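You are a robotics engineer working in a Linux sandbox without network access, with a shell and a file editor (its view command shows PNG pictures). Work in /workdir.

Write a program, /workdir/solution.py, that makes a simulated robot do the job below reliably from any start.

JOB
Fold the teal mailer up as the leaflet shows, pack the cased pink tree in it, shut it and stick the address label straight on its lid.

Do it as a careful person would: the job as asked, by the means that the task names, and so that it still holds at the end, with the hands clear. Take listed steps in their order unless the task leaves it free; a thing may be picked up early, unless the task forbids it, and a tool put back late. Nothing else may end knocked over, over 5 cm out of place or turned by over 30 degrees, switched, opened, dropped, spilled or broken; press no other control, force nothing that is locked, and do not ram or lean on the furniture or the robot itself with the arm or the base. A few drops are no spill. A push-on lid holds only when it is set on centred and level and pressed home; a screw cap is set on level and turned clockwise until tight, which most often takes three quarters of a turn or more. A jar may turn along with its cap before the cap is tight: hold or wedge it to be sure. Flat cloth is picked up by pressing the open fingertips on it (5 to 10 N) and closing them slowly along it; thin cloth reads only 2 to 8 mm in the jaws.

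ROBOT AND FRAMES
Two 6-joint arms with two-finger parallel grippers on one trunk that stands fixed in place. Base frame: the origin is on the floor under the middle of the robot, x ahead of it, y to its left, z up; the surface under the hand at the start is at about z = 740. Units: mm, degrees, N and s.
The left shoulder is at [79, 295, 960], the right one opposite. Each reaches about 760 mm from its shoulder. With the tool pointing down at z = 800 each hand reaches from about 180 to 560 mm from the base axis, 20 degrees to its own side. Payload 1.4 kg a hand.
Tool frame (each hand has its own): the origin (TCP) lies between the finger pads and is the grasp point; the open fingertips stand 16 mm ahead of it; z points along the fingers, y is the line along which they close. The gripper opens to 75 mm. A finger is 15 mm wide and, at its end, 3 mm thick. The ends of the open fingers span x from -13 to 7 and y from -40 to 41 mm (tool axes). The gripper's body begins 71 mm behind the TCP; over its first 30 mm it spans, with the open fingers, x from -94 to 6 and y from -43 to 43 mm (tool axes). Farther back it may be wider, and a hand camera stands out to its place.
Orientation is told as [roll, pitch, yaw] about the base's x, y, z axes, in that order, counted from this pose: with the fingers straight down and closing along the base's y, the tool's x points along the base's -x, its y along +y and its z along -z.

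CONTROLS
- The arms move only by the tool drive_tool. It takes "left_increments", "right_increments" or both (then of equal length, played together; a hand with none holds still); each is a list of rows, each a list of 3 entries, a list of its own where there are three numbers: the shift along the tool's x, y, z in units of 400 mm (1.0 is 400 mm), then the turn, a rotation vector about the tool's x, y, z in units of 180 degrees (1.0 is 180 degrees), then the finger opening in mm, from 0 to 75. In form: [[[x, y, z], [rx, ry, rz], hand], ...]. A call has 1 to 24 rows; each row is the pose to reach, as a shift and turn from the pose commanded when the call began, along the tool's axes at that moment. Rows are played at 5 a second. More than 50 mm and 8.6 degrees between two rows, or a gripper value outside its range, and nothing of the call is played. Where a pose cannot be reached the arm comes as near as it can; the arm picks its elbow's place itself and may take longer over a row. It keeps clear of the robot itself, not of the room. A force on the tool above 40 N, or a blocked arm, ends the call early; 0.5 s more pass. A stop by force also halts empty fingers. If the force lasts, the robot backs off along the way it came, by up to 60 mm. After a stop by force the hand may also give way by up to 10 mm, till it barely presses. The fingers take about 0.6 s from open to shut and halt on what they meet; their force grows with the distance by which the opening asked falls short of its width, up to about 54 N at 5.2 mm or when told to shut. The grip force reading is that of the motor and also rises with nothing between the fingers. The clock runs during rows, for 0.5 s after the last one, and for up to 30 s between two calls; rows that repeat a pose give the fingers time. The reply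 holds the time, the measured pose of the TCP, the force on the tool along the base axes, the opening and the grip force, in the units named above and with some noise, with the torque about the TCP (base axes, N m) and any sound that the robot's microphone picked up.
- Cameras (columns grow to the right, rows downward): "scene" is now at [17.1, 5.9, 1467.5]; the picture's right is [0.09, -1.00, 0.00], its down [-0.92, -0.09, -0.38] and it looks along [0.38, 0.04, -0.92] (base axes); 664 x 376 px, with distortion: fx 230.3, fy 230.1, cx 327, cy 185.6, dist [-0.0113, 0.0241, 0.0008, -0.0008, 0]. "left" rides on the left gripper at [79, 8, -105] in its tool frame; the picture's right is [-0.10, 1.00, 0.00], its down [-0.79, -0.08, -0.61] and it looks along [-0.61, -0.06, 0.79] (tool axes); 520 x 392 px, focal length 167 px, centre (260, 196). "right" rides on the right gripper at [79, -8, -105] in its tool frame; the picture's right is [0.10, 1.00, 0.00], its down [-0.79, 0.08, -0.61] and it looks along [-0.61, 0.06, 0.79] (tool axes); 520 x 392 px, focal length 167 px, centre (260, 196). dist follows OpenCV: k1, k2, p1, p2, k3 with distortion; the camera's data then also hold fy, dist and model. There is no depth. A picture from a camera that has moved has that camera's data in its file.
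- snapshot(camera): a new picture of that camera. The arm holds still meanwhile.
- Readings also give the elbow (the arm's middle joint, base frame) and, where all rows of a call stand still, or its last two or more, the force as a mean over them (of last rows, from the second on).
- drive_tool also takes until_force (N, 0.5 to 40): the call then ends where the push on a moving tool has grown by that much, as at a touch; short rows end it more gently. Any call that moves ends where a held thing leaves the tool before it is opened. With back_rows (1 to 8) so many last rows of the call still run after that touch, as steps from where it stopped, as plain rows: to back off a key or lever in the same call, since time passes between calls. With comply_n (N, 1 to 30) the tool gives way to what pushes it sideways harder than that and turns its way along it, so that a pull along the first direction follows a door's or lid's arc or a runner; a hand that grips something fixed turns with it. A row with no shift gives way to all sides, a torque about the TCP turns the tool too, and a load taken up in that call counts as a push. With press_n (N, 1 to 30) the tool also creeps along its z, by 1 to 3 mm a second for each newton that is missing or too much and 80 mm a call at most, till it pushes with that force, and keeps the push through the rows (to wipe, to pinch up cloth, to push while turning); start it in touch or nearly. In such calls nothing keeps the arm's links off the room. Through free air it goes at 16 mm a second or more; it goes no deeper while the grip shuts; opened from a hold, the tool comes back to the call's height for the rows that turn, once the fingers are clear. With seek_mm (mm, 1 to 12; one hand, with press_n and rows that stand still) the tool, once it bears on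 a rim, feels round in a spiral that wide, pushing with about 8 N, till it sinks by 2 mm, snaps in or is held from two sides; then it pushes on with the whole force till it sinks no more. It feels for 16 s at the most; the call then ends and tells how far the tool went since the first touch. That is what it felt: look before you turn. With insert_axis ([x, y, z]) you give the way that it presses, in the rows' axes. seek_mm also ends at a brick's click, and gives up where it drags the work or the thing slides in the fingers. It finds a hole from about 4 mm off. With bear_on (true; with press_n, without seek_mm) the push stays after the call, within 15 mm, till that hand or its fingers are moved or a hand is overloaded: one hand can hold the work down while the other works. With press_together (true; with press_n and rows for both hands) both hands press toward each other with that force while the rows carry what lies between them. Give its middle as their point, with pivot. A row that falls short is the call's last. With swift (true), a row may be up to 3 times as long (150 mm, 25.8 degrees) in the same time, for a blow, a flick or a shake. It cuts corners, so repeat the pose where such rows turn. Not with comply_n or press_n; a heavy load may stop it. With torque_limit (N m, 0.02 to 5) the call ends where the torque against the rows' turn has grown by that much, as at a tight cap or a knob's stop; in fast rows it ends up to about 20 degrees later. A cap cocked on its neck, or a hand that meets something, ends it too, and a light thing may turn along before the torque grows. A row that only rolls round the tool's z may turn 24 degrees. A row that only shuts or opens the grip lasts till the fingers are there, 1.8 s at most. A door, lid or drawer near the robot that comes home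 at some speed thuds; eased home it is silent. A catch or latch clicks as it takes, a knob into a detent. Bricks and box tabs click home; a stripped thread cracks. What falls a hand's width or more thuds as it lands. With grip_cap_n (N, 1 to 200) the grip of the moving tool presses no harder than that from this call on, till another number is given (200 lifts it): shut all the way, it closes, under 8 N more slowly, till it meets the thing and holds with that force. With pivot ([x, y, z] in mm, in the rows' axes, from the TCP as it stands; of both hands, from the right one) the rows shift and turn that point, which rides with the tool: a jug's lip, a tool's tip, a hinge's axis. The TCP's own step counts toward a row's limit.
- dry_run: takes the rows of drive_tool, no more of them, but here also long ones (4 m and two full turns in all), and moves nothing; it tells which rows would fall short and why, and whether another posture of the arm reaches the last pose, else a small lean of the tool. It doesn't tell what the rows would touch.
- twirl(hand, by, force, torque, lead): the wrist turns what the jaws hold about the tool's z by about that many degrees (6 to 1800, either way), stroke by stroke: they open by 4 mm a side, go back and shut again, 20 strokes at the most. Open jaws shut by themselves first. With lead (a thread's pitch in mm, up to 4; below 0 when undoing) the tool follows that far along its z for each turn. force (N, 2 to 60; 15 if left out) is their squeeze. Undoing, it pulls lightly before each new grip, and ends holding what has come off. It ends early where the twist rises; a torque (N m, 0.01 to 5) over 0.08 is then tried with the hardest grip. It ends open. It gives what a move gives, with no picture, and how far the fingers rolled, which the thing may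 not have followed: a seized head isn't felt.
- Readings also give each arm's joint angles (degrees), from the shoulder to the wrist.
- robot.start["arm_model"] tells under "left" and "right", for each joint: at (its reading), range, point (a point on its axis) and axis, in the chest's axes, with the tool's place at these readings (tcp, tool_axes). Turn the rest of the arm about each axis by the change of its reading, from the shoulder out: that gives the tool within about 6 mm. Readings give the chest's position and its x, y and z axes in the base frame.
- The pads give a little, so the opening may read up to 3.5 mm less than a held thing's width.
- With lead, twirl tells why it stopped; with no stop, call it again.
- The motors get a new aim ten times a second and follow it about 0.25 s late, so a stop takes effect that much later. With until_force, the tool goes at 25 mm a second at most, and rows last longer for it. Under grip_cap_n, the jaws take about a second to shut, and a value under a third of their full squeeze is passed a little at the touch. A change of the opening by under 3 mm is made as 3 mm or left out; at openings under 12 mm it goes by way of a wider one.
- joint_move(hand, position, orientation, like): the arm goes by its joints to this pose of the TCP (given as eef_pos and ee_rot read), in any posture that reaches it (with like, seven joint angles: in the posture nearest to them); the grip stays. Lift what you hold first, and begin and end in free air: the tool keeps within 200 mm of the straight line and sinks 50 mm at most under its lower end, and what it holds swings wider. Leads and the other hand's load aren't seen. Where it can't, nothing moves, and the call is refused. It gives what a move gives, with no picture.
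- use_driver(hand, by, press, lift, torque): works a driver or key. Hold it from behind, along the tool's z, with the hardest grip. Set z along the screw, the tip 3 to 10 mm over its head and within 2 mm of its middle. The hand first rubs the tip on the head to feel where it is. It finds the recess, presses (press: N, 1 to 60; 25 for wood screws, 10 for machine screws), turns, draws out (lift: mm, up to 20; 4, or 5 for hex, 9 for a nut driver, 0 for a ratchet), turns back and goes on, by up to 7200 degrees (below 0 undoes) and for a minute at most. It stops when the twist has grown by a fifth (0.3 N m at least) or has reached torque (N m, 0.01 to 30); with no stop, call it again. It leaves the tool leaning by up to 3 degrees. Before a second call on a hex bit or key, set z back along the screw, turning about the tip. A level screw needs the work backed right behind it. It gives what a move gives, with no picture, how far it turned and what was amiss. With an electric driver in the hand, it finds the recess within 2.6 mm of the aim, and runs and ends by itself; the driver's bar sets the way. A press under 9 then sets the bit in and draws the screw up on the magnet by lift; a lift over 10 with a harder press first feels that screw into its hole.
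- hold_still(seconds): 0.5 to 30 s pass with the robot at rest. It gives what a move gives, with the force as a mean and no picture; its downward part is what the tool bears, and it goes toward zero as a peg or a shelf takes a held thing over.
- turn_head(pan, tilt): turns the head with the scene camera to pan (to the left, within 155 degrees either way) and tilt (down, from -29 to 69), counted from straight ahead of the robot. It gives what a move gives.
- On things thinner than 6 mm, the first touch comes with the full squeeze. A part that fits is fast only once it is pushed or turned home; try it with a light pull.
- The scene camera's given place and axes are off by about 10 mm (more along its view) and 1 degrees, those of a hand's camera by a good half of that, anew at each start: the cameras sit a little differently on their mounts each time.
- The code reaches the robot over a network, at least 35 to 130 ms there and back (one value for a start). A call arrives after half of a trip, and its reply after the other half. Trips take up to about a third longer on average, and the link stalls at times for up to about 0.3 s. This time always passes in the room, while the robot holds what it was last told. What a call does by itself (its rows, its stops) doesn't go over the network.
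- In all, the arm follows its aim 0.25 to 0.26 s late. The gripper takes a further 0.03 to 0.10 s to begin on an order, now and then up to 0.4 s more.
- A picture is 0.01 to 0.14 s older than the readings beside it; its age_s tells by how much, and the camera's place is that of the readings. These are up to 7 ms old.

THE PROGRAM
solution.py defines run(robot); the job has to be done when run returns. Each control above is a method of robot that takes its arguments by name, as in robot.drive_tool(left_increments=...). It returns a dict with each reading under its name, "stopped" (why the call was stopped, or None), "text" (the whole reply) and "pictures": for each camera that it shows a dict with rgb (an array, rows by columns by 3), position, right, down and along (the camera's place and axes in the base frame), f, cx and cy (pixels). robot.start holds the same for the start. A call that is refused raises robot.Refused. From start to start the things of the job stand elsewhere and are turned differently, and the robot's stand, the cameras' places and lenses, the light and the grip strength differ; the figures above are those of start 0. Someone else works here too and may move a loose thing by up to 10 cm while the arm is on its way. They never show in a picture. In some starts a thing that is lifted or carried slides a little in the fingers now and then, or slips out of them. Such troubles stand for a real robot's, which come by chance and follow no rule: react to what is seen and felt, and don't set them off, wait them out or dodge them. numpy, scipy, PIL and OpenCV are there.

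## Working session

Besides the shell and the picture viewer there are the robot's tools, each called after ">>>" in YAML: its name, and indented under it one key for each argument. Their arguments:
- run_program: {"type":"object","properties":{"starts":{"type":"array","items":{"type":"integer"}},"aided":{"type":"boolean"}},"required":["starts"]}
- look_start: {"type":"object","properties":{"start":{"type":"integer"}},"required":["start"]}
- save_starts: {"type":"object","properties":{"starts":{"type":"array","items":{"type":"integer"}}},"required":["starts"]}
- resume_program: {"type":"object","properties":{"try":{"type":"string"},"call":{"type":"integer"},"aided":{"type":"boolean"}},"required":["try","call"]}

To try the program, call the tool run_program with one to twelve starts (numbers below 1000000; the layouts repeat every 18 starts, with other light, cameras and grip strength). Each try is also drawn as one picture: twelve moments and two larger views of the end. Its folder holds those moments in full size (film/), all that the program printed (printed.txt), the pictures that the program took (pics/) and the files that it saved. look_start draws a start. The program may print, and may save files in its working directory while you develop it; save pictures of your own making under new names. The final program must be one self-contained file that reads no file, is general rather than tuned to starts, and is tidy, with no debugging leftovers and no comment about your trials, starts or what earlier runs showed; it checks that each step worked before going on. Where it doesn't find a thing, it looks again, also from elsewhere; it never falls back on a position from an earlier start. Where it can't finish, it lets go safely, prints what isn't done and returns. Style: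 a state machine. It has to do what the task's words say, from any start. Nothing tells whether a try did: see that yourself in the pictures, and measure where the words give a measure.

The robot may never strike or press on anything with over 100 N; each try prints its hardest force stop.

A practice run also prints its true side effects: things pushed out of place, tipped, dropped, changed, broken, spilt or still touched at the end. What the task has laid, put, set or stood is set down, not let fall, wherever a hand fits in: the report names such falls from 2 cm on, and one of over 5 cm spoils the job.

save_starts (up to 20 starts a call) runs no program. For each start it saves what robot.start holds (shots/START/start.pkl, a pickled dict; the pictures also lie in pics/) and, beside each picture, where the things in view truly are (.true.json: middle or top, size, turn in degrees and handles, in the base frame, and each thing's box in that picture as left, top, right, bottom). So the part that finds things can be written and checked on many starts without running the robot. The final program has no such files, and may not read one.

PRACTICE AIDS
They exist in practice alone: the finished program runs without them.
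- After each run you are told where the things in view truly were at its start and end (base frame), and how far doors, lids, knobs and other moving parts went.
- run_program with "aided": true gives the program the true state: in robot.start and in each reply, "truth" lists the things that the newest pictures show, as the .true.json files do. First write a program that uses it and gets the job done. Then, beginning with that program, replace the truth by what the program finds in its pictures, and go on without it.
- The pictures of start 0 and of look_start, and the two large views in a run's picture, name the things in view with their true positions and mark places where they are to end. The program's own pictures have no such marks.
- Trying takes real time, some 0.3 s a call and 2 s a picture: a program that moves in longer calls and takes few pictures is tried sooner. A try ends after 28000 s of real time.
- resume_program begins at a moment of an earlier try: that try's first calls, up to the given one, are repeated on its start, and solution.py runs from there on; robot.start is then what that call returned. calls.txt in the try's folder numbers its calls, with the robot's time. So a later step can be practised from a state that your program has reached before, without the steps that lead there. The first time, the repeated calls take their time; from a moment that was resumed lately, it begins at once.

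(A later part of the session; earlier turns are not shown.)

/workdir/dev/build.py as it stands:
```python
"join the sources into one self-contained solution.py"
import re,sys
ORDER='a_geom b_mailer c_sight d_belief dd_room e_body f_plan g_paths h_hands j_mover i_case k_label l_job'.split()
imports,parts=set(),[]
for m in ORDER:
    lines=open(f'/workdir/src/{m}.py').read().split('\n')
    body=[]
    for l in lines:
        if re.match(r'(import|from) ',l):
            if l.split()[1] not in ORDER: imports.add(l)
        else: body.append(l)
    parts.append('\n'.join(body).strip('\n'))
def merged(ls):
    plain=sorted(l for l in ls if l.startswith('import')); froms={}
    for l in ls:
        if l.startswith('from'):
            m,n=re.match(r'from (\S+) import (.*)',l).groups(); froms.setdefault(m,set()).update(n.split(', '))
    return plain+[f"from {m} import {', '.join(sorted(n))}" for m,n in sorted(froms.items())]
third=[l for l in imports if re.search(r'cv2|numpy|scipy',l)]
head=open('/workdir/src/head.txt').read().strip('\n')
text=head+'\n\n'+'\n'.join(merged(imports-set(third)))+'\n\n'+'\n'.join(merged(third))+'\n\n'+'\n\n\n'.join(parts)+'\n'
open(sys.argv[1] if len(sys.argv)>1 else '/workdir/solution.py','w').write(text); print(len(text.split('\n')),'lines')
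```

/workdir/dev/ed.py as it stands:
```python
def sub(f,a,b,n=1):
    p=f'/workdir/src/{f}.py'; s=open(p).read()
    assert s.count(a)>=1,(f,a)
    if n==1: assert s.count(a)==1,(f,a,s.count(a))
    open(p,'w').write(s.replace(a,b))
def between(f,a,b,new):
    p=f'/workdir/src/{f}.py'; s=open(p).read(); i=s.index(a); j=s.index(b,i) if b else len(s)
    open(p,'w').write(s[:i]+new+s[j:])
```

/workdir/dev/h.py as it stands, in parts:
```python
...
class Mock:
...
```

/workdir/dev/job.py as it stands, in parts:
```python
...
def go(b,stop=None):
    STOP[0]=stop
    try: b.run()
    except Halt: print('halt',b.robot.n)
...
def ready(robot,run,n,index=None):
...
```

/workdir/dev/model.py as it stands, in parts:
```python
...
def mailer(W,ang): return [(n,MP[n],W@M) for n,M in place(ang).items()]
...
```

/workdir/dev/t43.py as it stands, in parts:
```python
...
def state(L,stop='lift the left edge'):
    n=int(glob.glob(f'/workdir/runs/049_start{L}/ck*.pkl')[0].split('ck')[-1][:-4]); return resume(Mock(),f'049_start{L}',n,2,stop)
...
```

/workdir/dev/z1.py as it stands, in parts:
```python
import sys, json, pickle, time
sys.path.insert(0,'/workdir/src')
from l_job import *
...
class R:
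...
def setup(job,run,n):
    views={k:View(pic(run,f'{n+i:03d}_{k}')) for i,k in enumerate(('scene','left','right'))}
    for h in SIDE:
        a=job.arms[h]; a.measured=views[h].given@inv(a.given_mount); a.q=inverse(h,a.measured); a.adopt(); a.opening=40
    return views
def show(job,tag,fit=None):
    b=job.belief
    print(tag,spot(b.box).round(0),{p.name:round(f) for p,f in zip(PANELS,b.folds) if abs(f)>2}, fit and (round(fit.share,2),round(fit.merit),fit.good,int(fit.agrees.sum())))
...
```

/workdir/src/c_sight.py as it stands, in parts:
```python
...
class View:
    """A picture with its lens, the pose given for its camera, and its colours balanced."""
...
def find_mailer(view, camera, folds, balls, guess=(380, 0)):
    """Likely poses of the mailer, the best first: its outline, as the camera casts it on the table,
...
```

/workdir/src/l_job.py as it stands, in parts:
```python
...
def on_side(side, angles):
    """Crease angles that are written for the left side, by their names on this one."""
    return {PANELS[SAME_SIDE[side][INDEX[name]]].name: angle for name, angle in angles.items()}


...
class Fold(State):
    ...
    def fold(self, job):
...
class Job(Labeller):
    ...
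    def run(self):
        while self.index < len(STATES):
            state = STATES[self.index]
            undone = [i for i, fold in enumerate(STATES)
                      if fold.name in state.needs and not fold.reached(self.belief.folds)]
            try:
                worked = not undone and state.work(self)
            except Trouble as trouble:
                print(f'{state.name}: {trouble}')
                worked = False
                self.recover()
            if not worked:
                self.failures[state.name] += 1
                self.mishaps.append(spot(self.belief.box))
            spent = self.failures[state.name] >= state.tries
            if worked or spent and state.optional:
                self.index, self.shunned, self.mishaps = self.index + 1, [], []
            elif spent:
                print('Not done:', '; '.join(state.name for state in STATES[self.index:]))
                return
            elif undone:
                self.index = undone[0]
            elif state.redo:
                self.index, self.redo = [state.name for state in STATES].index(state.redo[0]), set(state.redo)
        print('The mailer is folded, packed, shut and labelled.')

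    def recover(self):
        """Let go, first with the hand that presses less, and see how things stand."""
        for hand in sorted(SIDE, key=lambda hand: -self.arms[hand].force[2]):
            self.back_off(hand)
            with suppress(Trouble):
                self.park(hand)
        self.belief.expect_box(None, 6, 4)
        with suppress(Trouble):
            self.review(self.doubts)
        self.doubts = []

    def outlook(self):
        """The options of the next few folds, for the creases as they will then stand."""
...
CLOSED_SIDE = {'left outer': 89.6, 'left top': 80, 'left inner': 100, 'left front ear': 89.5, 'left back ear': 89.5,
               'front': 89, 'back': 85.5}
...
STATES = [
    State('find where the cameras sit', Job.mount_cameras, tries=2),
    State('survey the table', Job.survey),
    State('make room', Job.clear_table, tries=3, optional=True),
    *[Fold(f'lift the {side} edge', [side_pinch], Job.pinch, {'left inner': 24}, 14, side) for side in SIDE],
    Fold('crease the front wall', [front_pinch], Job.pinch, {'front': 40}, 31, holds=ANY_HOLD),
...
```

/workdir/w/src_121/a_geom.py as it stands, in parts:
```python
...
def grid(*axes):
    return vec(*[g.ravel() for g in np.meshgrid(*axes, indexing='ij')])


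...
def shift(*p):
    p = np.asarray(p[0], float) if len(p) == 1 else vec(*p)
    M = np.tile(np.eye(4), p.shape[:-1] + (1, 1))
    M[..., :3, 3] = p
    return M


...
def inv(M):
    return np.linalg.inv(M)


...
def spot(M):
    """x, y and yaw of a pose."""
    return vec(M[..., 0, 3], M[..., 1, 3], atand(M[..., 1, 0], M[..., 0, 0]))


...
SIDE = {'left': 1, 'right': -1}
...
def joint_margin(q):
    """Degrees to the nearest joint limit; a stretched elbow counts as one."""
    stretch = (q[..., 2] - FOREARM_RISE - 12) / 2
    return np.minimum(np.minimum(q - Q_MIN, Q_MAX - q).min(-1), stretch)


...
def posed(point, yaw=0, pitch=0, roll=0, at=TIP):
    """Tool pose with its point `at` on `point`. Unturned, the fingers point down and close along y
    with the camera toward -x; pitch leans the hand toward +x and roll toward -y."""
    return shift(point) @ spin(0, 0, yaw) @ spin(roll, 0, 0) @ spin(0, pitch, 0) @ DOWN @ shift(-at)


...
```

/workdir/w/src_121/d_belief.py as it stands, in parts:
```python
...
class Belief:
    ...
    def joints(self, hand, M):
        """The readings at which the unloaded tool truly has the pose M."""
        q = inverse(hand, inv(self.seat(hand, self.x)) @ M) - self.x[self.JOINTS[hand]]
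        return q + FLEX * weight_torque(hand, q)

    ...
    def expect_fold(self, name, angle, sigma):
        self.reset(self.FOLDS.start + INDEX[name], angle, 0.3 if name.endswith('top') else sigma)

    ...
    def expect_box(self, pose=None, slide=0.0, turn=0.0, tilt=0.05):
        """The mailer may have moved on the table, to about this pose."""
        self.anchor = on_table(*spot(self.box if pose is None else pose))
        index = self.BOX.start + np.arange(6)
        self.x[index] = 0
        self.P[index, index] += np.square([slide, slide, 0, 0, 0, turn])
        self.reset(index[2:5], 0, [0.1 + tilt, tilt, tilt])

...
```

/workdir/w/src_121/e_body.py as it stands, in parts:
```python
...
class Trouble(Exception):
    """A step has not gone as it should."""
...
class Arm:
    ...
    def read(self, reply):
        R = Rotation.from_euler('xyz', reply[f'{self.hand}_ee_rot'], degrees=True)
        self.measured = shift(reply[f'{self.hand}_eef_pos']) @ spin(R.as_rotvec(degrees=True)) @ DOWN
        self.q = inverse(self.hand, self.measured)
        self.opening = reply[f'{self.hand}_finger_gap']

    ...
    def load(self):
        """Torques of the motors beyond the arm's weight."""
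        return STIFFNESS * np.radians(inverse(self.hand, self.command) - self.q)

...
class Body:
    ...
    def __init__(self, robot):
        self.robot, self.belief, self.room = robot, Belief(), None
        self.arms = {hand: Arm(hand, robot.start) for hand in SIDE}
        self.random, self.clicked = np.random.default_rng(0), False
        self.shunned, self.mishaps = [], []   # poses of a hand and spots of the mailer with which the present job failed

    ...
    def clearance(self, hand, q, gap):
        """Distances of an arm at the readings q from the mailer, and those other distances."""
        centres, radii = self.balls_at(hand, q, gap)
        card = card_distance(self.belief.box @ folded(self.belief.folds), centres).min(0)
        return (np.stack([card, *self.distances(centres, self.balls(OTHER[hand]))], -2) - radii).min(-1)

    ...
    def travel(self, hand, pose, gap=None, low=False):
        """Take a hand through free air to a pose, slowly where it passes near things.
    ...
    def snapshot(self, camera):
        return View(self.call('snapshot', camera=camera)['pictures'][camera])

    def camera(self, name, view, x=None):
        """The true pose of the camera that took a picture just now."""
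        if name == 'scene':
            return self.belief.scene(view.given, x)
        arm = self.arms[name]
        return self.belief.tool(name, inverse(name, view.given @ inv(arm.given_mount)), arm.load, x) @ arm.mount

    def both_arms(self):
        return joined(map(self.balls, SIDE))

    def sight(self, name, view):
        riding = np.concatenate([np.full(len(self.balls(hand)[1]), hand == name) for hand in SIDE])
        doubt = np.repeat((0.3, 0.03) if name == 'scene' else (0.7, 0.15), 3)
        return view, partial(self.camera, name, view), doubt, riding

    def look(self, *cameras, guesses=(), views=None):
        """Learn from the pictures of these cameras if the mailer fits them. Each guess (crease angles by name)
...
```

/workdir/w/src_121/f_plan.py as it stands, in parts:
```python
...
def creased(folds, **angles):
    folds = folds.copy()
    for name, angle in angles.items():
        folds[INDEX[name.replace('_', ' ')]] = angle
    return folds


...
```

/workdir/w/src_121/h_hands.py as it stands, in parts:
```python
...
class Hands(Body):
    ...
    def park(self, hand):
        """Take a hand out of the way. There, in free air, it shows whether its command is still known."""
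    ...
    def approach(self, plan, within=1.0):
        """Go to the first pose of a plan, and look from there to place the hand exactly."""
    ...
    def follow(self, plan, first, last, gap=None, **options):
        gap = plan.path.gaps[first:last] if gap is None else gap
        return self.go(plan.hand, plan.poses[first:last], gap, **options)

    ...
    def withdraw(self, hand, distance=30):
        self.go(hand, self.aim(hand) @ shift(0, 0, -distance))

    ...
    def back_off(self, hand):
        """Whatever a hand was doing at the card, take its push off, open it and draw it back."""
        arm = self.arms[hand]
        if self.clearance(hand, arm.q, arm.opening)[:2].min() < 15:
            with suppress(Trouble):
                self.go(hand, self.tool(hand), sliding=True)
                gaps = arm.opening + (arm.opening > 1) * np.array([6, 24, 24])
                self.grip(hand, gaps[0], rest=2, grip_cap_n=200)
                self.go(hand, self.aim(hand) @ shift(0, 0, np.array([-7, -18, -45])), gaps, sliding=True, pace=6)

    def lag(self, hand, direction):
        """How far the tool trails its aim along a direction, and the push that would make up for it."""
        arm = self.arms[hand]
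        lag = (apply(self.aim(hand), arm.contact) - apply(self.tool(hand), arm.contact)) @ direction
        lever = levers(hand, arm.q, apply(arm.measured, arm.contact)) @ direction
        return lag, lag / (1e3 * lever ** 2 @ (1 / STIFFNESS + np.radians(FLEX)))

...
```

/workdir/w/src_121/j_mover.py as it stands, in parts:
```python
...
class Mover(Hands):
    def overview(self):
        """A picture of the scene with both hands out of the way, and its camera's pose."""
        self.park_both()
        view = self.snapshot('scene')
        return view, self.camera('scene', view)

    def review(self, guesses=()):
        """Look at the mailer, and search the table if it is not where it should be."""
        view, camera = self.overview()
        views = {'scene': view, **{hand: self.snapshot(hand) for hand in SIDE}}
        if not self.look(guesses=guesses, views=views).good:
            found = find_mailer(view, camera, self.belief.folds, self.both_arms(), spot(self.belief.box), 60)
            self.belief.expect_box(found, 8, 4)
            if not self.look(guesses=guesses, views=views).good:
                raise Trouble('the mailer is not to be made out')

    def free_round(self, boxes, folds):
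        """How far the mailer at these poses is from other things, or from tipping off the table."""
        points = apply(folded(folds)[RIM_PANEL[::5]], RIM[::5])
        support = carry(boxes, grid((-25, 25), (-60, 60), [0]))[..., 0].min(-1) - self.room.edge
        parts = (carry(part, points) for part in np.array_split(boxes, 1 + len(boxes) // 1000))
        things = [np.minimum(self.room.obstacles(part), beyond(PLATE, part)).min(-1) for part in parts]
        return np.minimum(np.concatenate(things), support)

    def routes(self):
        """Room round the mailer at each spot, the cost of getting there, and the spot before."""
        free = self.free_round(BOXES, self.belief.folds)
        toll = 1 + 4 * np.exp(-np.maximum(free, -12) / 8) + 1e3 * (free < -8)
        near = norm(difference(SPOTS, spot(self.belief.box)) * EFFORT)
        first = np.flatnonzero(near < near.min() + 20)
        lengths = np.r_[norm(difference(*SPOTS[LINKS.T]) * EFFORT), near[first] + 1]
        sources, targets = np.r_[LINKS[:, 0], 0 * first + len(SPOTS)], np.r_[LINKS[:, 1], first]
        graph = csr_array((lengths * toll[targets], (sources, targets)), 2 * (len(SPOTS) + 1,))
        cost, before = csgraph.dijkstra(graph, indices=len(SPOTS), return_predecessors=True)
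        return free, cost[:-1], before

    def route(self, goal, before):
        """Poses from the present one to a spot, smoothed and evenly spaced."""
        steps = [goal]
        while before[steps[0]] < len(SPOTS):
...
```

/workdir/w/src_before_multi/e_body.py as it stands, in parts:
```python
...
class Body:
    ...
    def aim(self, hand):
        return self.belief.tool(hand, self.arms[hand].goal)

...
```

View /workdir/runs/121_start226/film.png

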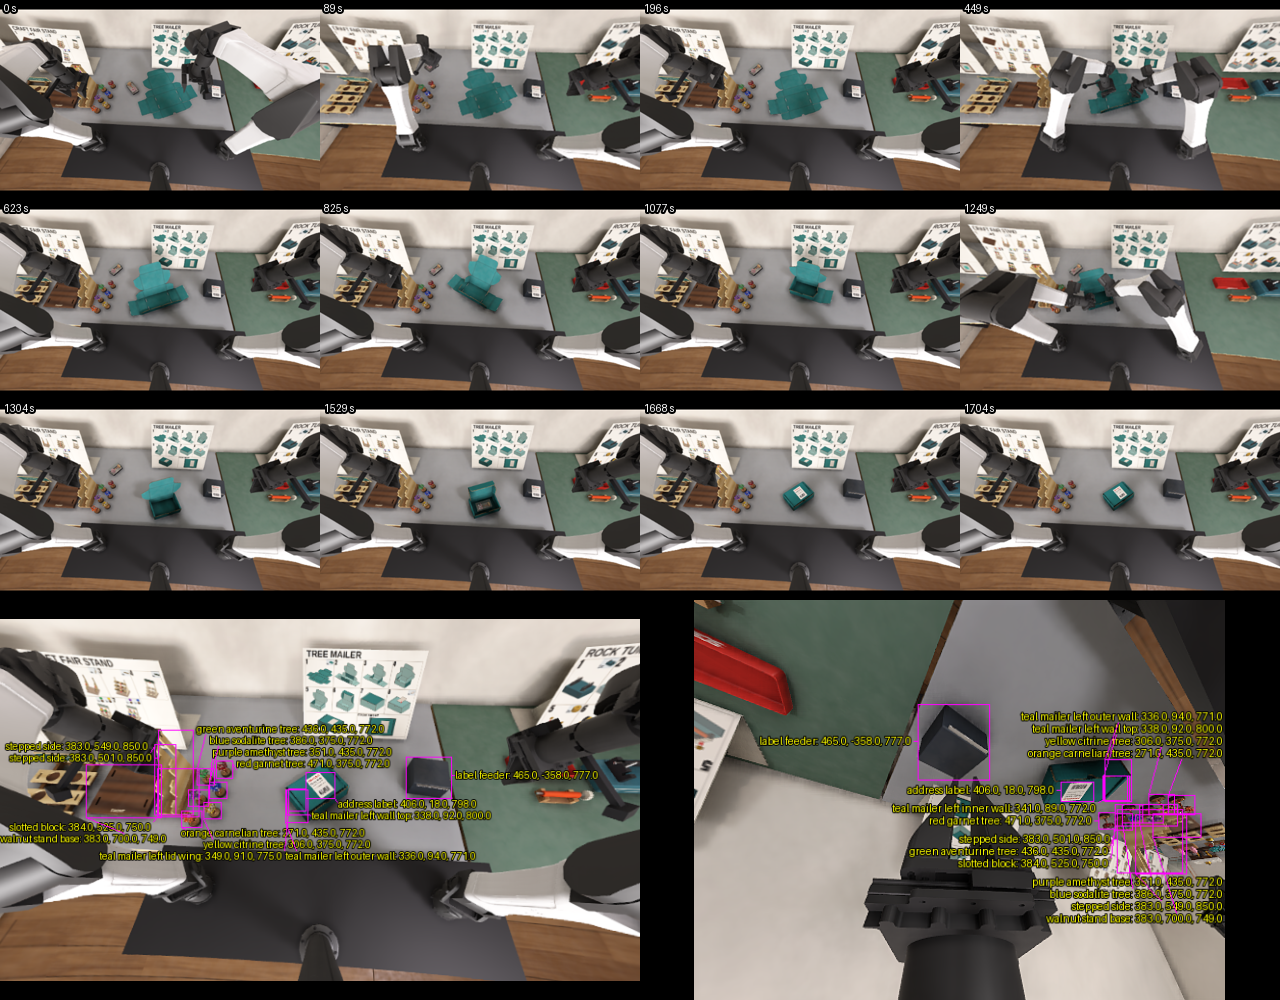

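View /workdir/runs/121_start225/film.png

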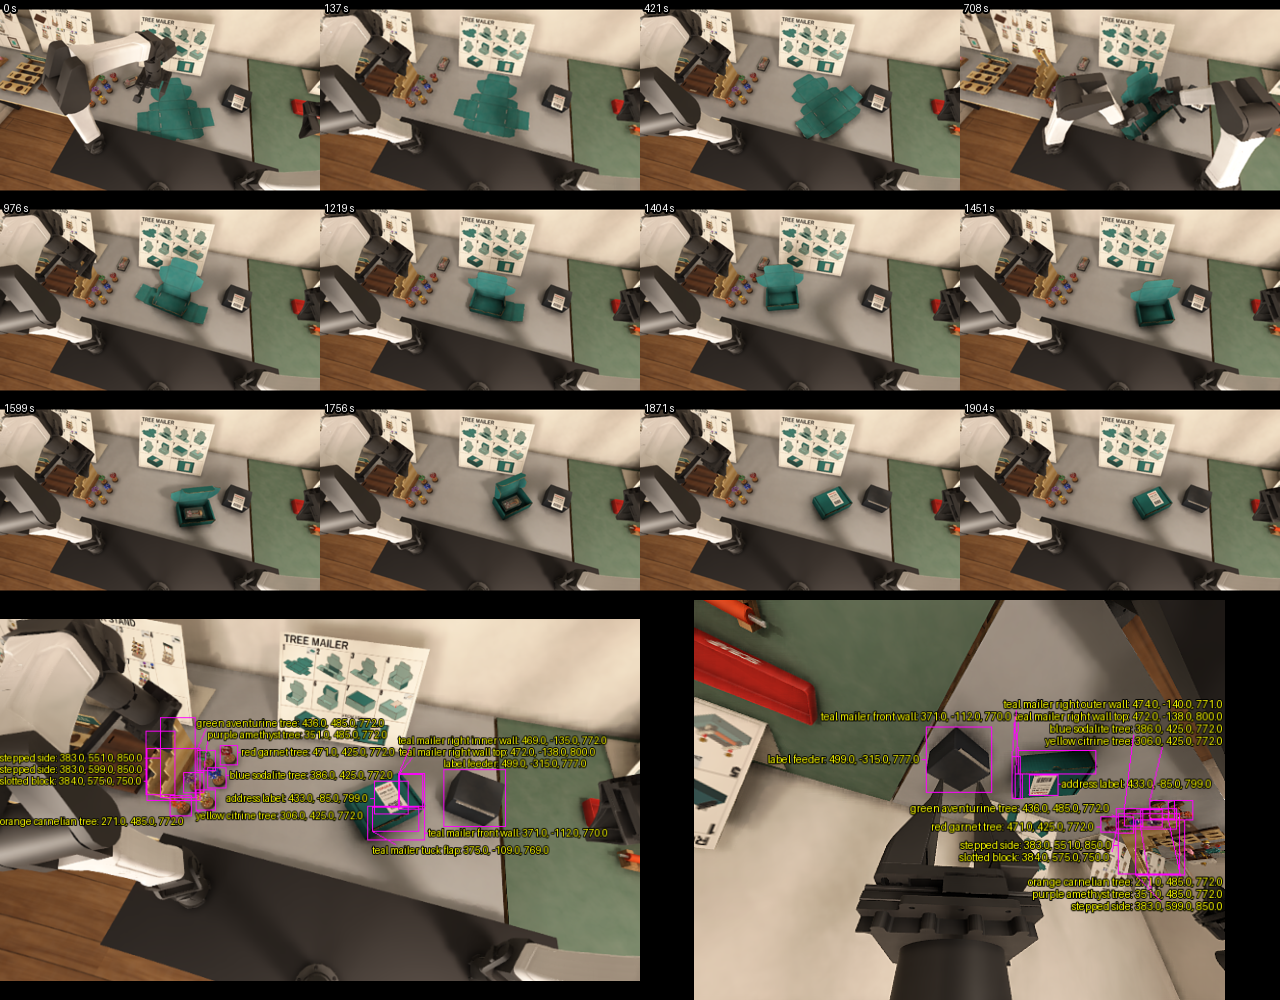

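```bash
cd /workdir/dev; sed -n 15,134p ../src/i_case.py; cat > e122b.py <<'E'
from ed import *
between('j_mover','    def review(self, guesses=()):','    def free_round(','''    def review(self, guesses=()):
        """Look at the mailer. If it is not where it should be, search the table, also from other sides."""
        views = {'scene': self.overview()[0], **{hand: self.snapshot(hand) for hand in SIDE}}
        self.lost = False
        if self.look(guesses=guesses, views=views).good or self.search(views, guesses):
            return
        for hand, s in SIDE.items():
            self.travel(hand, posed((400, 230 * s, 1020), -20 * s, -10))
            views[hand] = self.snapshot(hand)
            self.park(hand)
            if self.search(views, guesses):
                return
        raise Trouble('the mailer is not to be made out')

    def search(self, views, guesses):
        """Try the mailer wherever its outline suggests; tells if it fits there. If nothing comes near, it is lost."""
        belief, scene, balls, trials = self.belief, views['scene'], self.both_arms(), []
        sights = [self.sight(*item) for item in views.items()]
        for guess in ({}, *guesses[-1:]):
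            found = find_mailer(scene, self.camera('scene', scene), creased(belief.folds, **guess), balls)
            for pose in (belief.box, *found):
                trial = deepcopy(belief)
                trial.expect_box(pose, 8, 4)
                for crease, angle in guess.items():
                    trial.expect_fold(crease, angle, 7)
                trials.append((trial.fit(sights, balls), pose))
        fit, pose = max(trials, key=lambda trial: trial[0].merit)
        self.lost = fit.share < 0.3
        if not self.lost:
            belief.expect_box(pose, 8, 4)
        return not self.lost and self.look(guesses=guesses, views=views).good

''')
sub('e_body',"self.random, self.clicked = np.random.default_rng(0), False","self.random, self.clicked, self.lost = np.random.default_rng(0), False, False")
sub('l_job',"""            try:
                worked = not undone and state.work(self)
""","""            try:
                if self.lost:
                    self.review(self.doubts)
                worked = not undone and state.work(self)
""")
sub('l_job',"""            self.review(self.doubts)
        self.doubts = []

    def outlook""","""            self.review(self.doubts)
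            self.doubts = []

    def outlook""")
sub('h_hands',"""np.array([-7, -18, -45])), gaps, sliding=True, pace=6)
""","""np.array([-7, -18, -45])), gaps, sliding=True, pace=6)
                here, farther = self.clearance(hand, self.belief.joints(hand, self.aim(hand) @ shift(0, 0, grid((0, -30)))),
                                               arm.gap).min(-1)
                if farther > min(here, 10):
                    self.withdraw(hand)
""")
E
python3 e122b.py; grep -n "^def grid" -A4 ../src/a_geom.py; grep -n "^def shift" -A8 ../src/a_geom.py
```

```text
    def see_case(self, hand, believed):
        """The case's pose, from a hand that is over it, or None."""
        view = self.snapshot(hand)
        near = spot(believed) + grid(*2 * [np.arange(-100, 101, 5)], np.arange(-30, 31, 6))
        return TREE_NEARBY.find(Tints(view), self.camera(hand, view), near, (5, 5, 6))

    def seek(self, name):
        """Find a thing with the scene camera, or else from above with the hands; tells if it was found.
        What is seen where something else stands counts only if nothing better is found."""
        def apart(pose):
            with self.room.without(name):
                return -np.inf if pose is None else self.room.obstacles(apply(pose, (0, 0, 20)))

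        pose = FINDERS[name](*self.overview())
        for hand, s in SIDE.items():
            for x, y in ((520, 300), (480, 120), (380, 400)):
                if apart(pose) < 5:
                    with suppress(Trouble):
                        self.travel(hand, posed((x, s * y, 930), pitch=-25), 75)
                        pose = max(pose, self.see(name, hand), key=apart)
            self.park(hand)
        setattr(self.room, name, pose)
        return pose is not None

    def errand(self, name, make, count=None):
        """The best plan to fetch a thing along the path that `make` gives for its pose, or None.
        What stays behind of it is in the way again after `count` stages."""
        box, folds, daring = self.belief.box, self.belief.folds, 3 * len(self.mishaps)
        path = make(folds, inv(box) @ getattr(self.room, name))
        options = [Option(hand, 'left', path.part(slice(None)), folds) for hand in SIDE]
        for option in options if count else ():
            leaving = Plan(self, option.hand, 'left', path.part(slice(count, None)), box, NOBODY)
            option.path.slack[:, leaving.slacks < -2 - daring] = -99
        with self.room.without(name, daring):
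            return self.cast(options, box, -2)

    def deliveries(self, name, make, count, folds):
        """Options for the end of an errand, by those ways on which its first `count` stages can be done."""
        box, options = self.belief.box, []
        with self.room.without(name, 3 * len(self.mishaps)) as pose:
            path = make(folds, inv(box) @ pose)
            for hand in SIDE:
                taking, leaving = path.part(slice(count)), path.part(slice(count, None))
                leaving.slack[:, Plan(self, hand, 'left', taking, box, NOBODY).slacks < -1] = -99
                options.append(Option(hand, 'left', leaving, folds))
        return options

    def case_plan(self, target):
        return self.errand('tree', lambda folds, origin: case_path(folds, origin, inv(self.belief.box) @ target))

    def remoteness(self, places):
        """How far the case at these poses is from where the work is done."""
        return norm(carry(places, outline(54, 30, 20, 5))[..., :2] - WORK_CENTRE).min(-1)

    def lay_bys(self):
        """Free places for the case that are easy to get at, those farthest from the work first."""
        spots = grid(np.arange(self.room.edge + 45, 660, 15), np.arange(100, 420, 15), np.arange(0, 180, 15))
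        places = on_table(*spots.T)
        rim = carry(places, np.vstack([outline(54, 30, 20, 5), outline(22, 48, 20, 3)]))
        card = card_distance(self.belief.box @ folded(self.belief.folds), rim).min(0)
        with self.room.without('tree'):
            free = np.minimum(self.room.obstacles(rim), card - 10).min(1)
            overhead = self.room.obstacles(apply(places, (0, 0, 190)))
        order = np.argsort(-np.minimum(self.remoteness(places), 380) - np.minimum(free, 40))
        order = order[(free[order] > 12) & (overhead[order] > 100) & (rim[order, :, 0].min(1) > self.room.edge + 12)]
        holds = places[order, None] @ posed((0, 0, 25), *choices((0, 180), (-30, 0, 30)), at=PAD)
        return places[order[joint_margin(self.belief.joints('left', holds)).max(1) > 8]]

    def set_aside(self, places):
        """Move the case to one of the first of these places, if a hand can."""
        for place in places[:200:5]:
            if self.case_plan(place):
                self.move_case(place)
                self.review()
                return

    def move_case(self, target):
        """Pick the case up where it is seen to lie, and set it down at a pose."""
        for _ in range(4):
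            plan, believed = self.case_plan(target), self.room.tree
            if plan is None:
                raise Trouble('no hand can move the case')
            hand, arm = plan.hand, self.arms[plan.hand]
            self.park(OTHER[hand])
            self.travel(hand, plan.poses[0], 75)
            self.settle(hand, within=3)
            seen = self.see_case(hand, believed)
            if seen is not None and norm(spot(inv(believed) @ seen)) < 20:
                self.room.tree = seen
                break
            self.shunned.append(plan.local[1])
            if not self.seek('tree'):
                raise Trouble('the case is gone')
        else:
            raise Trouble('the case is not where it was')
        grasp, put = self.room.tree @ inv(believed) @ plan.poses[1], plan.poses[2]
        self.go(hand, [grasp @ shift(0, 0, -45), grasp], pace=12, rest=1)
        self.grip(hand, 0, rest=6, grip_cap_n=18)
        if not 35 < arm.opening < 66:
            raise Trouble('the fingers have missed the case')
        self.room.tree, arm.held = None, np.c_[carry(inv(put) @ target, CASE_BALLS[:, :3]), CASE_BALLS[:, 3]]
        try:
            self.go(hand, shift(0, 0, 20) @ grasp, pace=10)
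            self.set_down(hand, put)
        except Trouble as trouble:
            if arm.opening > 35 and not isinstance(trouble, Slip):
                self.set_down(hand, grasp)
            raise
        finally:
            arm.held = arm.held[:0]
        self.room.tree = target

    def set_down(self, hand, pose):
        self.travel(hand, shift(0, 0, 20) @ pose, low=True)
        self.settle(hand, shift(0, 0, 8) @ pose)
        self.go(hand, pose, force=pressing(2), pace=5, rest=1)
        self.go(hand, self.tool(hand))
        self.grip(hand, 63, rest=3, grip_cap_n=200)
        self.go(hand, shift(0, 0, 75) @ pose)
16:def grid(*axes):
17-    return vec(*[g.ravel() for g in np.meshgrid(*axes, indexing='ij')])
18-
19-
20-def norm(v):
44:def shift(*p):
45-    p = np.asarray(p[0], float) if len(p) == 1 else vec(*p)
46-    M = np.tile(np.eye(4), p.shape[:-1] + (1, 1))
47-    M[..., :3, 3] = p
48-    return M
49-
50-
51-def spin(*v):
52-    """Turn by a rotation vector."""
```

```bash
cd /workdir/dev; cat > e122c.py <<'E'
from ed import *
between('h_hands',"                here, farther = self.clearance(","    def lag(","""                farther = self.belief.joints(hand, self.aim(hand) @ shift(0, 0, -30))
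                if self.clearance(hand, farther, arm.gap).min() > min(self.clearance(hand, arm.goal, arm.gap).min(), 10):
                    self.withdraw(hand)

""")
sub('j_mover',"fit, pose = max(trials, key=lambda trial: trial[0].merit)","fit, pose = max(trials, key=lambda trial: trial[0].merit - abs(spot(inv(belief.box) @ trial[1])[2]) / 2)")
E
python3 e122c.py; cat > z3.py <<'E'
from z1 import *
for n in (831,855,874,895):
    job=Job(R()); job.belief=b=pickle.load(open('/workdir/w/b229.pkl','rb'))
    hoped=on_side('right',CLOSED_SIDE); before={n:b.fold(n) for n in hoped}
    doubts=[before,{n:(before[n]+hoped[n])/2 for n in hoped},{**before,'right outer':45,'right inner':52},hoped]
    views=setup(job,'121_start229',n)
    t=time.time(); ok=job.search(views,doubts); show(job,f'{n} {ok} lost={job.lost} {time.time()-t:.0f}s')
for hand,s in SIDE.items():
    P=posed((400, 230 * s, 1020), -20 * s, -10); print(joint_margin(b.joints(hand,P)), (P@job.arms[hand].mount)[:3,2:].T)
E
export OMP_NUM_THREADS=1 OPENBLAS_NUM_THREADS=1; python3 z3.py & cat > z4.py <<'E'
from z1 import *
import os
errs=[]
for d in sorted(glob.glob('/workdir/shots/*/start.pkl'))[:40]:
    R.start=pickle.load(open(d,'rb')); job=Job(R()); v=View(R.start['pictures']['scene'])
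    tr=json.load(open(glob.glob(os.path.dirname(d)+'/pics/*scene*.true.json')[0]))
    tr=tr if isinstance(tr,list) else tr.get('things',tr)
    m=[t for t in tr if t['name']=='teal mailer']
    P=find_mailer(v,job.camera('scene',v),job.belief.folds,job.both_arms())
    print(d.split('/')[-2],spot(P[0]).round(0),m and (m[0].get('middle'),m[0].get('turn')))
E
python3 z4.py; wait
```

```text
0 [305. 115.  30.] (None, None)
1 [480.  20. -50.] (None, None)
10 [380. -45.  24.] (None, None)
11 [405. -35.   2.] (None, None)
12 [350. 140. -16.] (None, None)
13 [335. -15.   8.] (None, None)
14 [ 480.  -25. -172.] (None, None)
15 [235.  85. -14.] (None, None)
16 [420.  -5. 124.] (None, None)
17 [ 370.    5. -152.] (None, None)
2 [445.  90. -58.] (None, None)
3 [245.  45. -12.] (None, None)
4 [390. 115. -48.] (None, None)
5 [355.   0. -18.] (None, None)
6 [450. -80.  -4.] (None, None)
7 [ 460.  125. -104.] (None, None)
8 [390.  -5.  -4.] (None, None)
9 [290.  20.  18.] (None, None)
831 True lost=False 14s [397.  33.  44.] {'front': 87, 'back': 86, 'left front ear': 90, 'left back ear': 90, 'left outer': 90, 'left top': 80, 'left inner': 100, 'right front ear': 81, 'right back ear': 71, 'right outer': 88, 'right top': 80, 'right inner': 100} None
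855 True lost=False 11s [432.  54.  91.] {'front': 88, 'back': 87, 'lid': -2, 'left front ear': 90, 'left back ear': 89, 'left outer': 90, 'left top': 80, 'left inner': 100, 'right front ear': 88, 'right back ear': 89, 'right outer': 90, 'right top': 80, 'right inner': 100} None
874 False lost=True 6s [389. 187.  20.] {'front': 89, 'back': 87, 'left front ear': 89, 'left back ear': 89, 'left outer': 90, 'left top': 80, 'left inner': 100, 'right front ear': 80, 'right back ear': 74, 'right outer': 27, 'right top': 52, 'right inner': 18} None
895 False lost=True 6s [389. 187.  20.] {'front': 89, 'back': 87, 'left front ear': 89, 'left back ear': 89, 'left outer': 90, 'left top': 80, 'left inner': 100, 'right front ear': 80, 'right back ear': 74, 'right outer': 27, 'right top': 52, 'right inner': 18} None
10.583134266635255 [[ 6.72088975e-01 -3.07622928e-01 -6.73569123e-01]
 [ 3.09577044e+02  2.70648904e+02  1.12519156e+03]]
8.212173467039662 [[ 6.72648721e-01  3.07413016e-01 -6.73128922e-01]
 [ 3.08702651e+02 -2.70903332e+02  1.12572688e+03]]
```

```bash
cd /workdir/dev; export OMP_NUM_THREADS=1 OPENBLAS_NUM_THREADS=1; sed 's#/workdir/src#/workdir/w/src_121#' z1.py > z1o.py; sed 's/from z1 /from z1o /; s/P\[0\]/P/' z4.py > z4o.py; python3 z4o.py | cut -d'(' -f1 | tr '\n' ' ' & cat > z5.py <<'E'
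from job import *
os.makedirs('/tmp/mock',exist_ok=True); os.chdir('/tmp/mock')
print(open('/workdir/dev/job.py').read()[:3500])
E
python3 z5.py; wait; ls /workdir/runs/120_start216 | head -30 | tr '\n' ' '
```

```text
"logging wrapper round the whole job"
from h import *
import h, l_job, traceback, resource
from l_job import *
VERB[0]=0
def ypr(M): return Rotation.from_matrix((M@DOWN)[...,:3,:3]).as_euler('ZXY',degrees=True)[...,[0,2,1]].round().astype(int).tolist()
def mock(b): return getattr(b.robot.r,'mock',0) is True
def wrapm(cls,name,post=None,pre=None):
    f=getattr(cls,name)
    def g(s,*a,**k):
        t=time.time()
        if pre: pre(s,*a)
        r=f(s,*a,**k)
        if post: post(s,r,time.time()-t,*a)
        return r
    setattr(cls,name,g)
wrapm(Mover,'best_spot',lambda s,r,t,*a:print('  spot',SPOTS[r],f'{t:.0f}s'))
wrapm(Mover,'arrange',lambda s,p,t,*a:print('  use',p.hand[0]+p.side[0],f'{p.slack:.0f}',ypr(p.local[[1,-1]]),*(('hold',p.holder.path.touching[0],int(p.holder.path.gaps[0]),f'{p.holder.slack:.0f}') if p.holder else ()),'at',spot(s.belief.box).round(),f'{t:.0f}s'))
wrapm(Mover,'advance',lambda s,r,t,B:print('  advance',s.robot.n,len(B),r,spot(s.belief.box).round(),f'{t:.0f}s'))
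wrapm(CaseHandler,'move_case',lambda s,r,t,P:print('  case to',spot(P).round(),s.robot.truth.get('cased pink tree',{}).get('centre')))
def wrench(b,h,point):
    "force and moment that the tool exerts at a point, from the joints' deflection"
    a=b.arms[h]; L=levers(h,a.q,apply(forward(h,a.q),point)); L2=[levers(h,a.q,apply(forward(h,a.q),point)+1000*e)-L for e in np.eye(3)]
    return np.linalg.solve(np.c_[L,np.stack([L2[1][:,2],L2[2][:,0],L2[0][:,1]],1)],a.load)
def fm(v,d=0): return ' '.join(f'{x:.{d}f}' for x in v)
def st(b,h):
    at=b.arms[h].contact; I=inv(b.belief.box); M=I@b.tool(h); A=I@b.aim(h); w=wrench(b,h,at); R=I[:3,:3]
    return f"{b.robot.n} {h[0]} [{fm(apply(M,at),1)}] err [{fm(apply(M,at)-apply(A,at),1)}] rot [{fm(rotvec(M@inv(A)))}] F [{fm(R@w[:3])}] gap {b.arms[h].gap:.0f}>{b.arms[h].opening} {b.robot.last[h+'_grasp_force']:.0f}N"
def log(*a):
    with open('log.txt','a') as f: print(*a,file=f)
_play=Body.play; WATCH=[]; ECHO=[0]
def play(s,tracks,*a,**k):
    fr=sys._getframe(1); names=[]
    while fr and len(names)<2:
        if fr.f_code.co_name not in ('go','move','trace','grip','follow','braced','g','<lambda>'): names.append(fr.f_code.co_name)
        fr=fr.f_back
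    try: return _play(s,tracks,*a,**k)
    finally:
        if not mock(s):
            for h in tracks:
                t=st(s,h)+' '+'<'.join(names); log(t)
                if ECHO[0] and names[0] not in('travel','settle'): print(t)
            if names[0] not in('travel','settle'):
                for c in WATCH: s.snapshot(c)
Body.play=play
def spy(b,hand,point,direction,dist=(90,130,170),avoid=None):
    "put a hand where its camera sees a point of the mailer from about a direction"
    P=apply(b.belief.box,point); D=unit(b.belief.box[:3,:3]@np.array(direction,float)); rng=np.random.default_rng(0); N=40000
    d=unit(D+.35*rng.normal(size=(N,3))); T=posed((0,0,0),rng.uniform(-180,180,N),rng.uniform(-75,75,N),rng.uniform(-75,75,N))
    C=T@b.arms[hand].mount; r=rng.choice(dist,N); T=shift(P+d*r[:,None]-C[:,:3,3])@T; C=T@b.arms[hand].mount
    u=apply(inv(C),P); x,y=u[:,0]/u[:,2],u[:,1]/u[:,2]; q=b.belief.joints(hand,T)
    k=np.flatnonzero((u[:,2]>0)&(abs(x)<1.2)&(y>-.95)&(y<.6)&((y<-.3)|(abs(x)>.7))&(joint_margin(q)>4))
    cl=b.clearance(hand,q[k],75).min(-1)
    if avoid: cl=np.minimum(cl,(ball_distance(b.belief.balls(hand,q[k],75)[0],*avoid)-RADII).min(-1)-10)
    k=k[cl>12]; k=k[np.argmax(d[k]@D-r[k]/1000)]; print('spy',d[k]@D,r[k]); b.travel(hand,T[k],
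0 [305. 115.  30.]  1 [480.  20. -50.]  10 [380. -45.  24.]  11 [405. -35.   4.]  12 [350. 140. -16.]  13 [335. -15.   8.]  14 [ 480.  -25. -172.]  15 [235.  85. -14.]  16 [420.  -5. 124.]  17 [ 370.    5. -152.]  2 [445.  90. -58.]  3 [245.  45. -12.]  4 [390. 115. -48.]  5 [355.   0. -18.]  6 [450. -80.  -4.]  7 [ 460.  125. -104.]  8 [390.  -5.  -4.]  9 [290.  20.  18.]  calls.txt ck0.pkl ck1019.pkl ck1070.pkl ck1114.pkl ck1150.pkl ck1185.pkl ck120.pkl ck1220.pkl ck1242.pkl ck1267.pkl ck1277.pkl ck1296.pkl ck149.pkl ck16.pkl ck189.pkl ck224.pkl ck245.pkl ck302.pkl ck339.pkl ck369.pkl ck399.pkl ck449.pkl ck47.pkl ck479.pkl ck522.pkl ck615.pkl ck67.pkl ck688.pkl ck775.pkl 
```

```bash
cd /workdir/dev; export OMP_NUM_THREADS=1 OPENBLAS_NUM_THREADS=1; tail -c +3500 job.py
```

```text
,75)
def line(b):
    R=b.robot; T=R.truth; B=b.belief; out=[]
    tru={short(n):t['now'] for n,t in T.items() if 'now' in t and n in R.fresh}
    for p,a,l in zip(PANELS,B.folds,B.locked):
        n=short(p.name); t=tru.get(n); old=SEEN.get(n,(0,0))
        if abs(a-old[0])>3 or t is not None and abs(t-old[1])>3: out.append(f"{n} {'?' if t is None else round(t)}/{a:.0f}"); SEEN[n]=(a,old[1] if t is None else t)
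    m=T.get('teal mailer') if 'teal mailer' in R.fresh else None
    return ' '.join(out)+(f" | box {m['centre'][0]:.0f} {m['centre'][1]:.0f} {wrap(m['yaw']+90):.0f}"+(f" TILT {m['tilt']}" if m['tilt']>1 else '') if m else ' |')+' est '+' '.join(f'{v:.0f}' for v in spot(B.box))
SEEN={}; STOP=[None]
class Halt(BaseException): pass
def logged(state):
    w=state.work
    def g(b):
        if state.name==STOP[0]: save(b); raise Halt
        n,t=b.robot.n,time.time(); save(b); r='TROUBLE'
        try: r=w(b); return r
        finally:
            log('##',b.robot.n,state.name,r)
            if b.robot.n>n or r is not True: print(f'{n}-{b.robot.n} [{b.index}] {state.name}: {r} |',line(b),f'{time.time()-t:.0f}s {resource.getrusage(0).ru_maxrss>>10}M',flush=True)
    state.work=g
for s in STATES: logged(s)
def save(b):
    if mock(b): return
    R=b.robot; b.robot=None; pickle.dump(b,open(f'ck{R.n}.pkl','wb')); b.robot=R
def go(b,stop=None):
    STOP[0]=stop
    try: b.run()
    except Halt: print('halt',b.robot.n)
def resume(robot,run,n,index=None,stop=None):
    b=ready(robot,run,n,index); go(b,stop); return b
def ready(robot,run,n,index=None):
    b=load(robot,run,n)
    if run<'096': B=b.belief; B.anchor=B.anchor@nudge(B.x[B.BOX]); B.x[B.BOX]=0
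    if not isinstance(b,Job): b.__class__=Job; b.failures=Counter(); b.doubts=[]
    b.failures=Counter(); b.clicked=getattr(b,'clicked',False); b.shunned=[]; b.mishaps=[]; b.redo=set()
    if not hasattr(b.belief,'locked'): b.belief.locked=np.arange(len(PANELS))==0
    for s in SIDE: b.belief.locked[INDEX[s+' top']]=True
    for a in b.arms.values(): a.held=getattr(a,'held',np.zeros((0,4)))
    if getattr(b,'room',None) is None:
        _,name,v,_,_=pickle.load(open(glob.glob(f'/workdir/runs/{run}/scene1.pkl')[0],'rb')); b.room=Room(v,b.camera(name,v))
    if index is not None: b.index=index if isinstance(index,int) else [s.name for s in STATES].index(index)
    if mock(b):
        b.see=lambda n,c:b.room.tree; b.see_case=lambda h,P:P; b.seek=lambda n:True; b.see_label=lambda:b.room.feeder
        b.packed=lambda:b.room.tree is None or norm((inv(b.belief.box)@b.room.tree)[:2,3])<20
        b.label_on_lid=lambda c=iter([None]+9*[STUCK]):[b.park_both(),next(c)][1]
        f=Hands.close_side; 
        for s in STATES:
            if getattr(s,'act',None) is f: s.act=lambda j,p:f(j,p) or setattr(j,'clicked',True) or True
    return b
def run(robot): go(Job(Logged(robot)))
def pick(robot,*cases):
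    "resume whichever of (run, call, index, stop) this try was begun from"
    def off(c):
        v=pickle.load(open(f'/workdir/runs/{c[0]}/fit{c[1]:03d}.pkl','rb'))[2]
        return min(norm(v[k].given[:3,3]-p['position']) for k,p in robot.start['pictures'].items() if k in v)
    c=min(cases,key=off); print('resuming',c,off(c)); return resume(robot,*c)
```

```bash
cd /workdir/dev; export OMP_NUM_THREADS=1 OPENBLAS_NUM_THREADS=1; sed -i 's/b.redo=set()$/b.redo=set(); b.lost=False/' job.py; grep -n "close the right side\|crease the top of the right" ../runs/120_start216/printed.txt | cut -c1-60; cat > z6.py <<'E'
from job import *
os.makedirs('/tmp/mock',exist_ok=True); os.chdir('/tmp/mock')
import re
n=int(re.search(r'(\d+)-\d+ \[\d+\] close the right side',open('/workdir/runs/120_start216/printed.txt').read()).group(1))
b=ready(Mock(),'120_start216',n)
st_=STATES[b.index]; print(st_.name)
f=st_.act; once=[1]
w=Hands.withdraw
def ww(s,h,d=30): print('withdraw',h,d); return w(s,h,d)
Hands.withdraw=ww
def act(j,p):
    if once:
        once.pop(); j.approach(p,3); j.follow(p,1,17); raise Trouble('test')
    return f(j,p)
st_.act=act
go(b,'pack the tree')
E
time python3 z6.py 2>&1 | cut -c1-200
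```

```text
68:960-1019 [16] crease the top of the right side: True | Rf
71:1019-1070 [17] close the right side: True | Rfear ?/89 Rb
close the right side
  use rr 12 [[0, -30, 42], [0, -30, 0]] hold front 26 4 at [398.  84.  10.] 0s
1019-1032 [17] close the right side: TROUBLE | front ?/88 back ?/85 Lfear ?/90 Lbear ?/90 Louter ?/89 Ltop ?/80 Linner ?/100 Lwing ?/4 Rfear ?/82 Rbear ?/74 Router ?/25 Rtop ?/67 Rinner ?/5 | est 398 
close the right side: test
withdraw right 30
withdraw left 30
  use rr 7 [[0, -40, 42], [0, -40, 0]] hold front 26 4 at [398.  84.  10.] 0s
1045-1109 [17] close the right side: True | Rfear ?/90 Rbear ?/90 Router ?/90 Rtop ?/80 Rinner ?/100 | est 398 85 10 1s 148M
1109-1109 [18] press the right side home: True |  | est 398 85 10 0s 148M
halt 1109
real	0m1.866s
user	0m1.779s
sys	0m0.088s
```

```bash
cd /workdir; python3 dev/build.py; cp solution.py w/sol_122.py; cp -r src w/src_122; python3 -m py_compile solution.py; awk 'length>125' solution.py | wc -l; diff w/sol_120.py solution.py | grep -c '^[<>]'
```

```text
3048 lines
0
86
```

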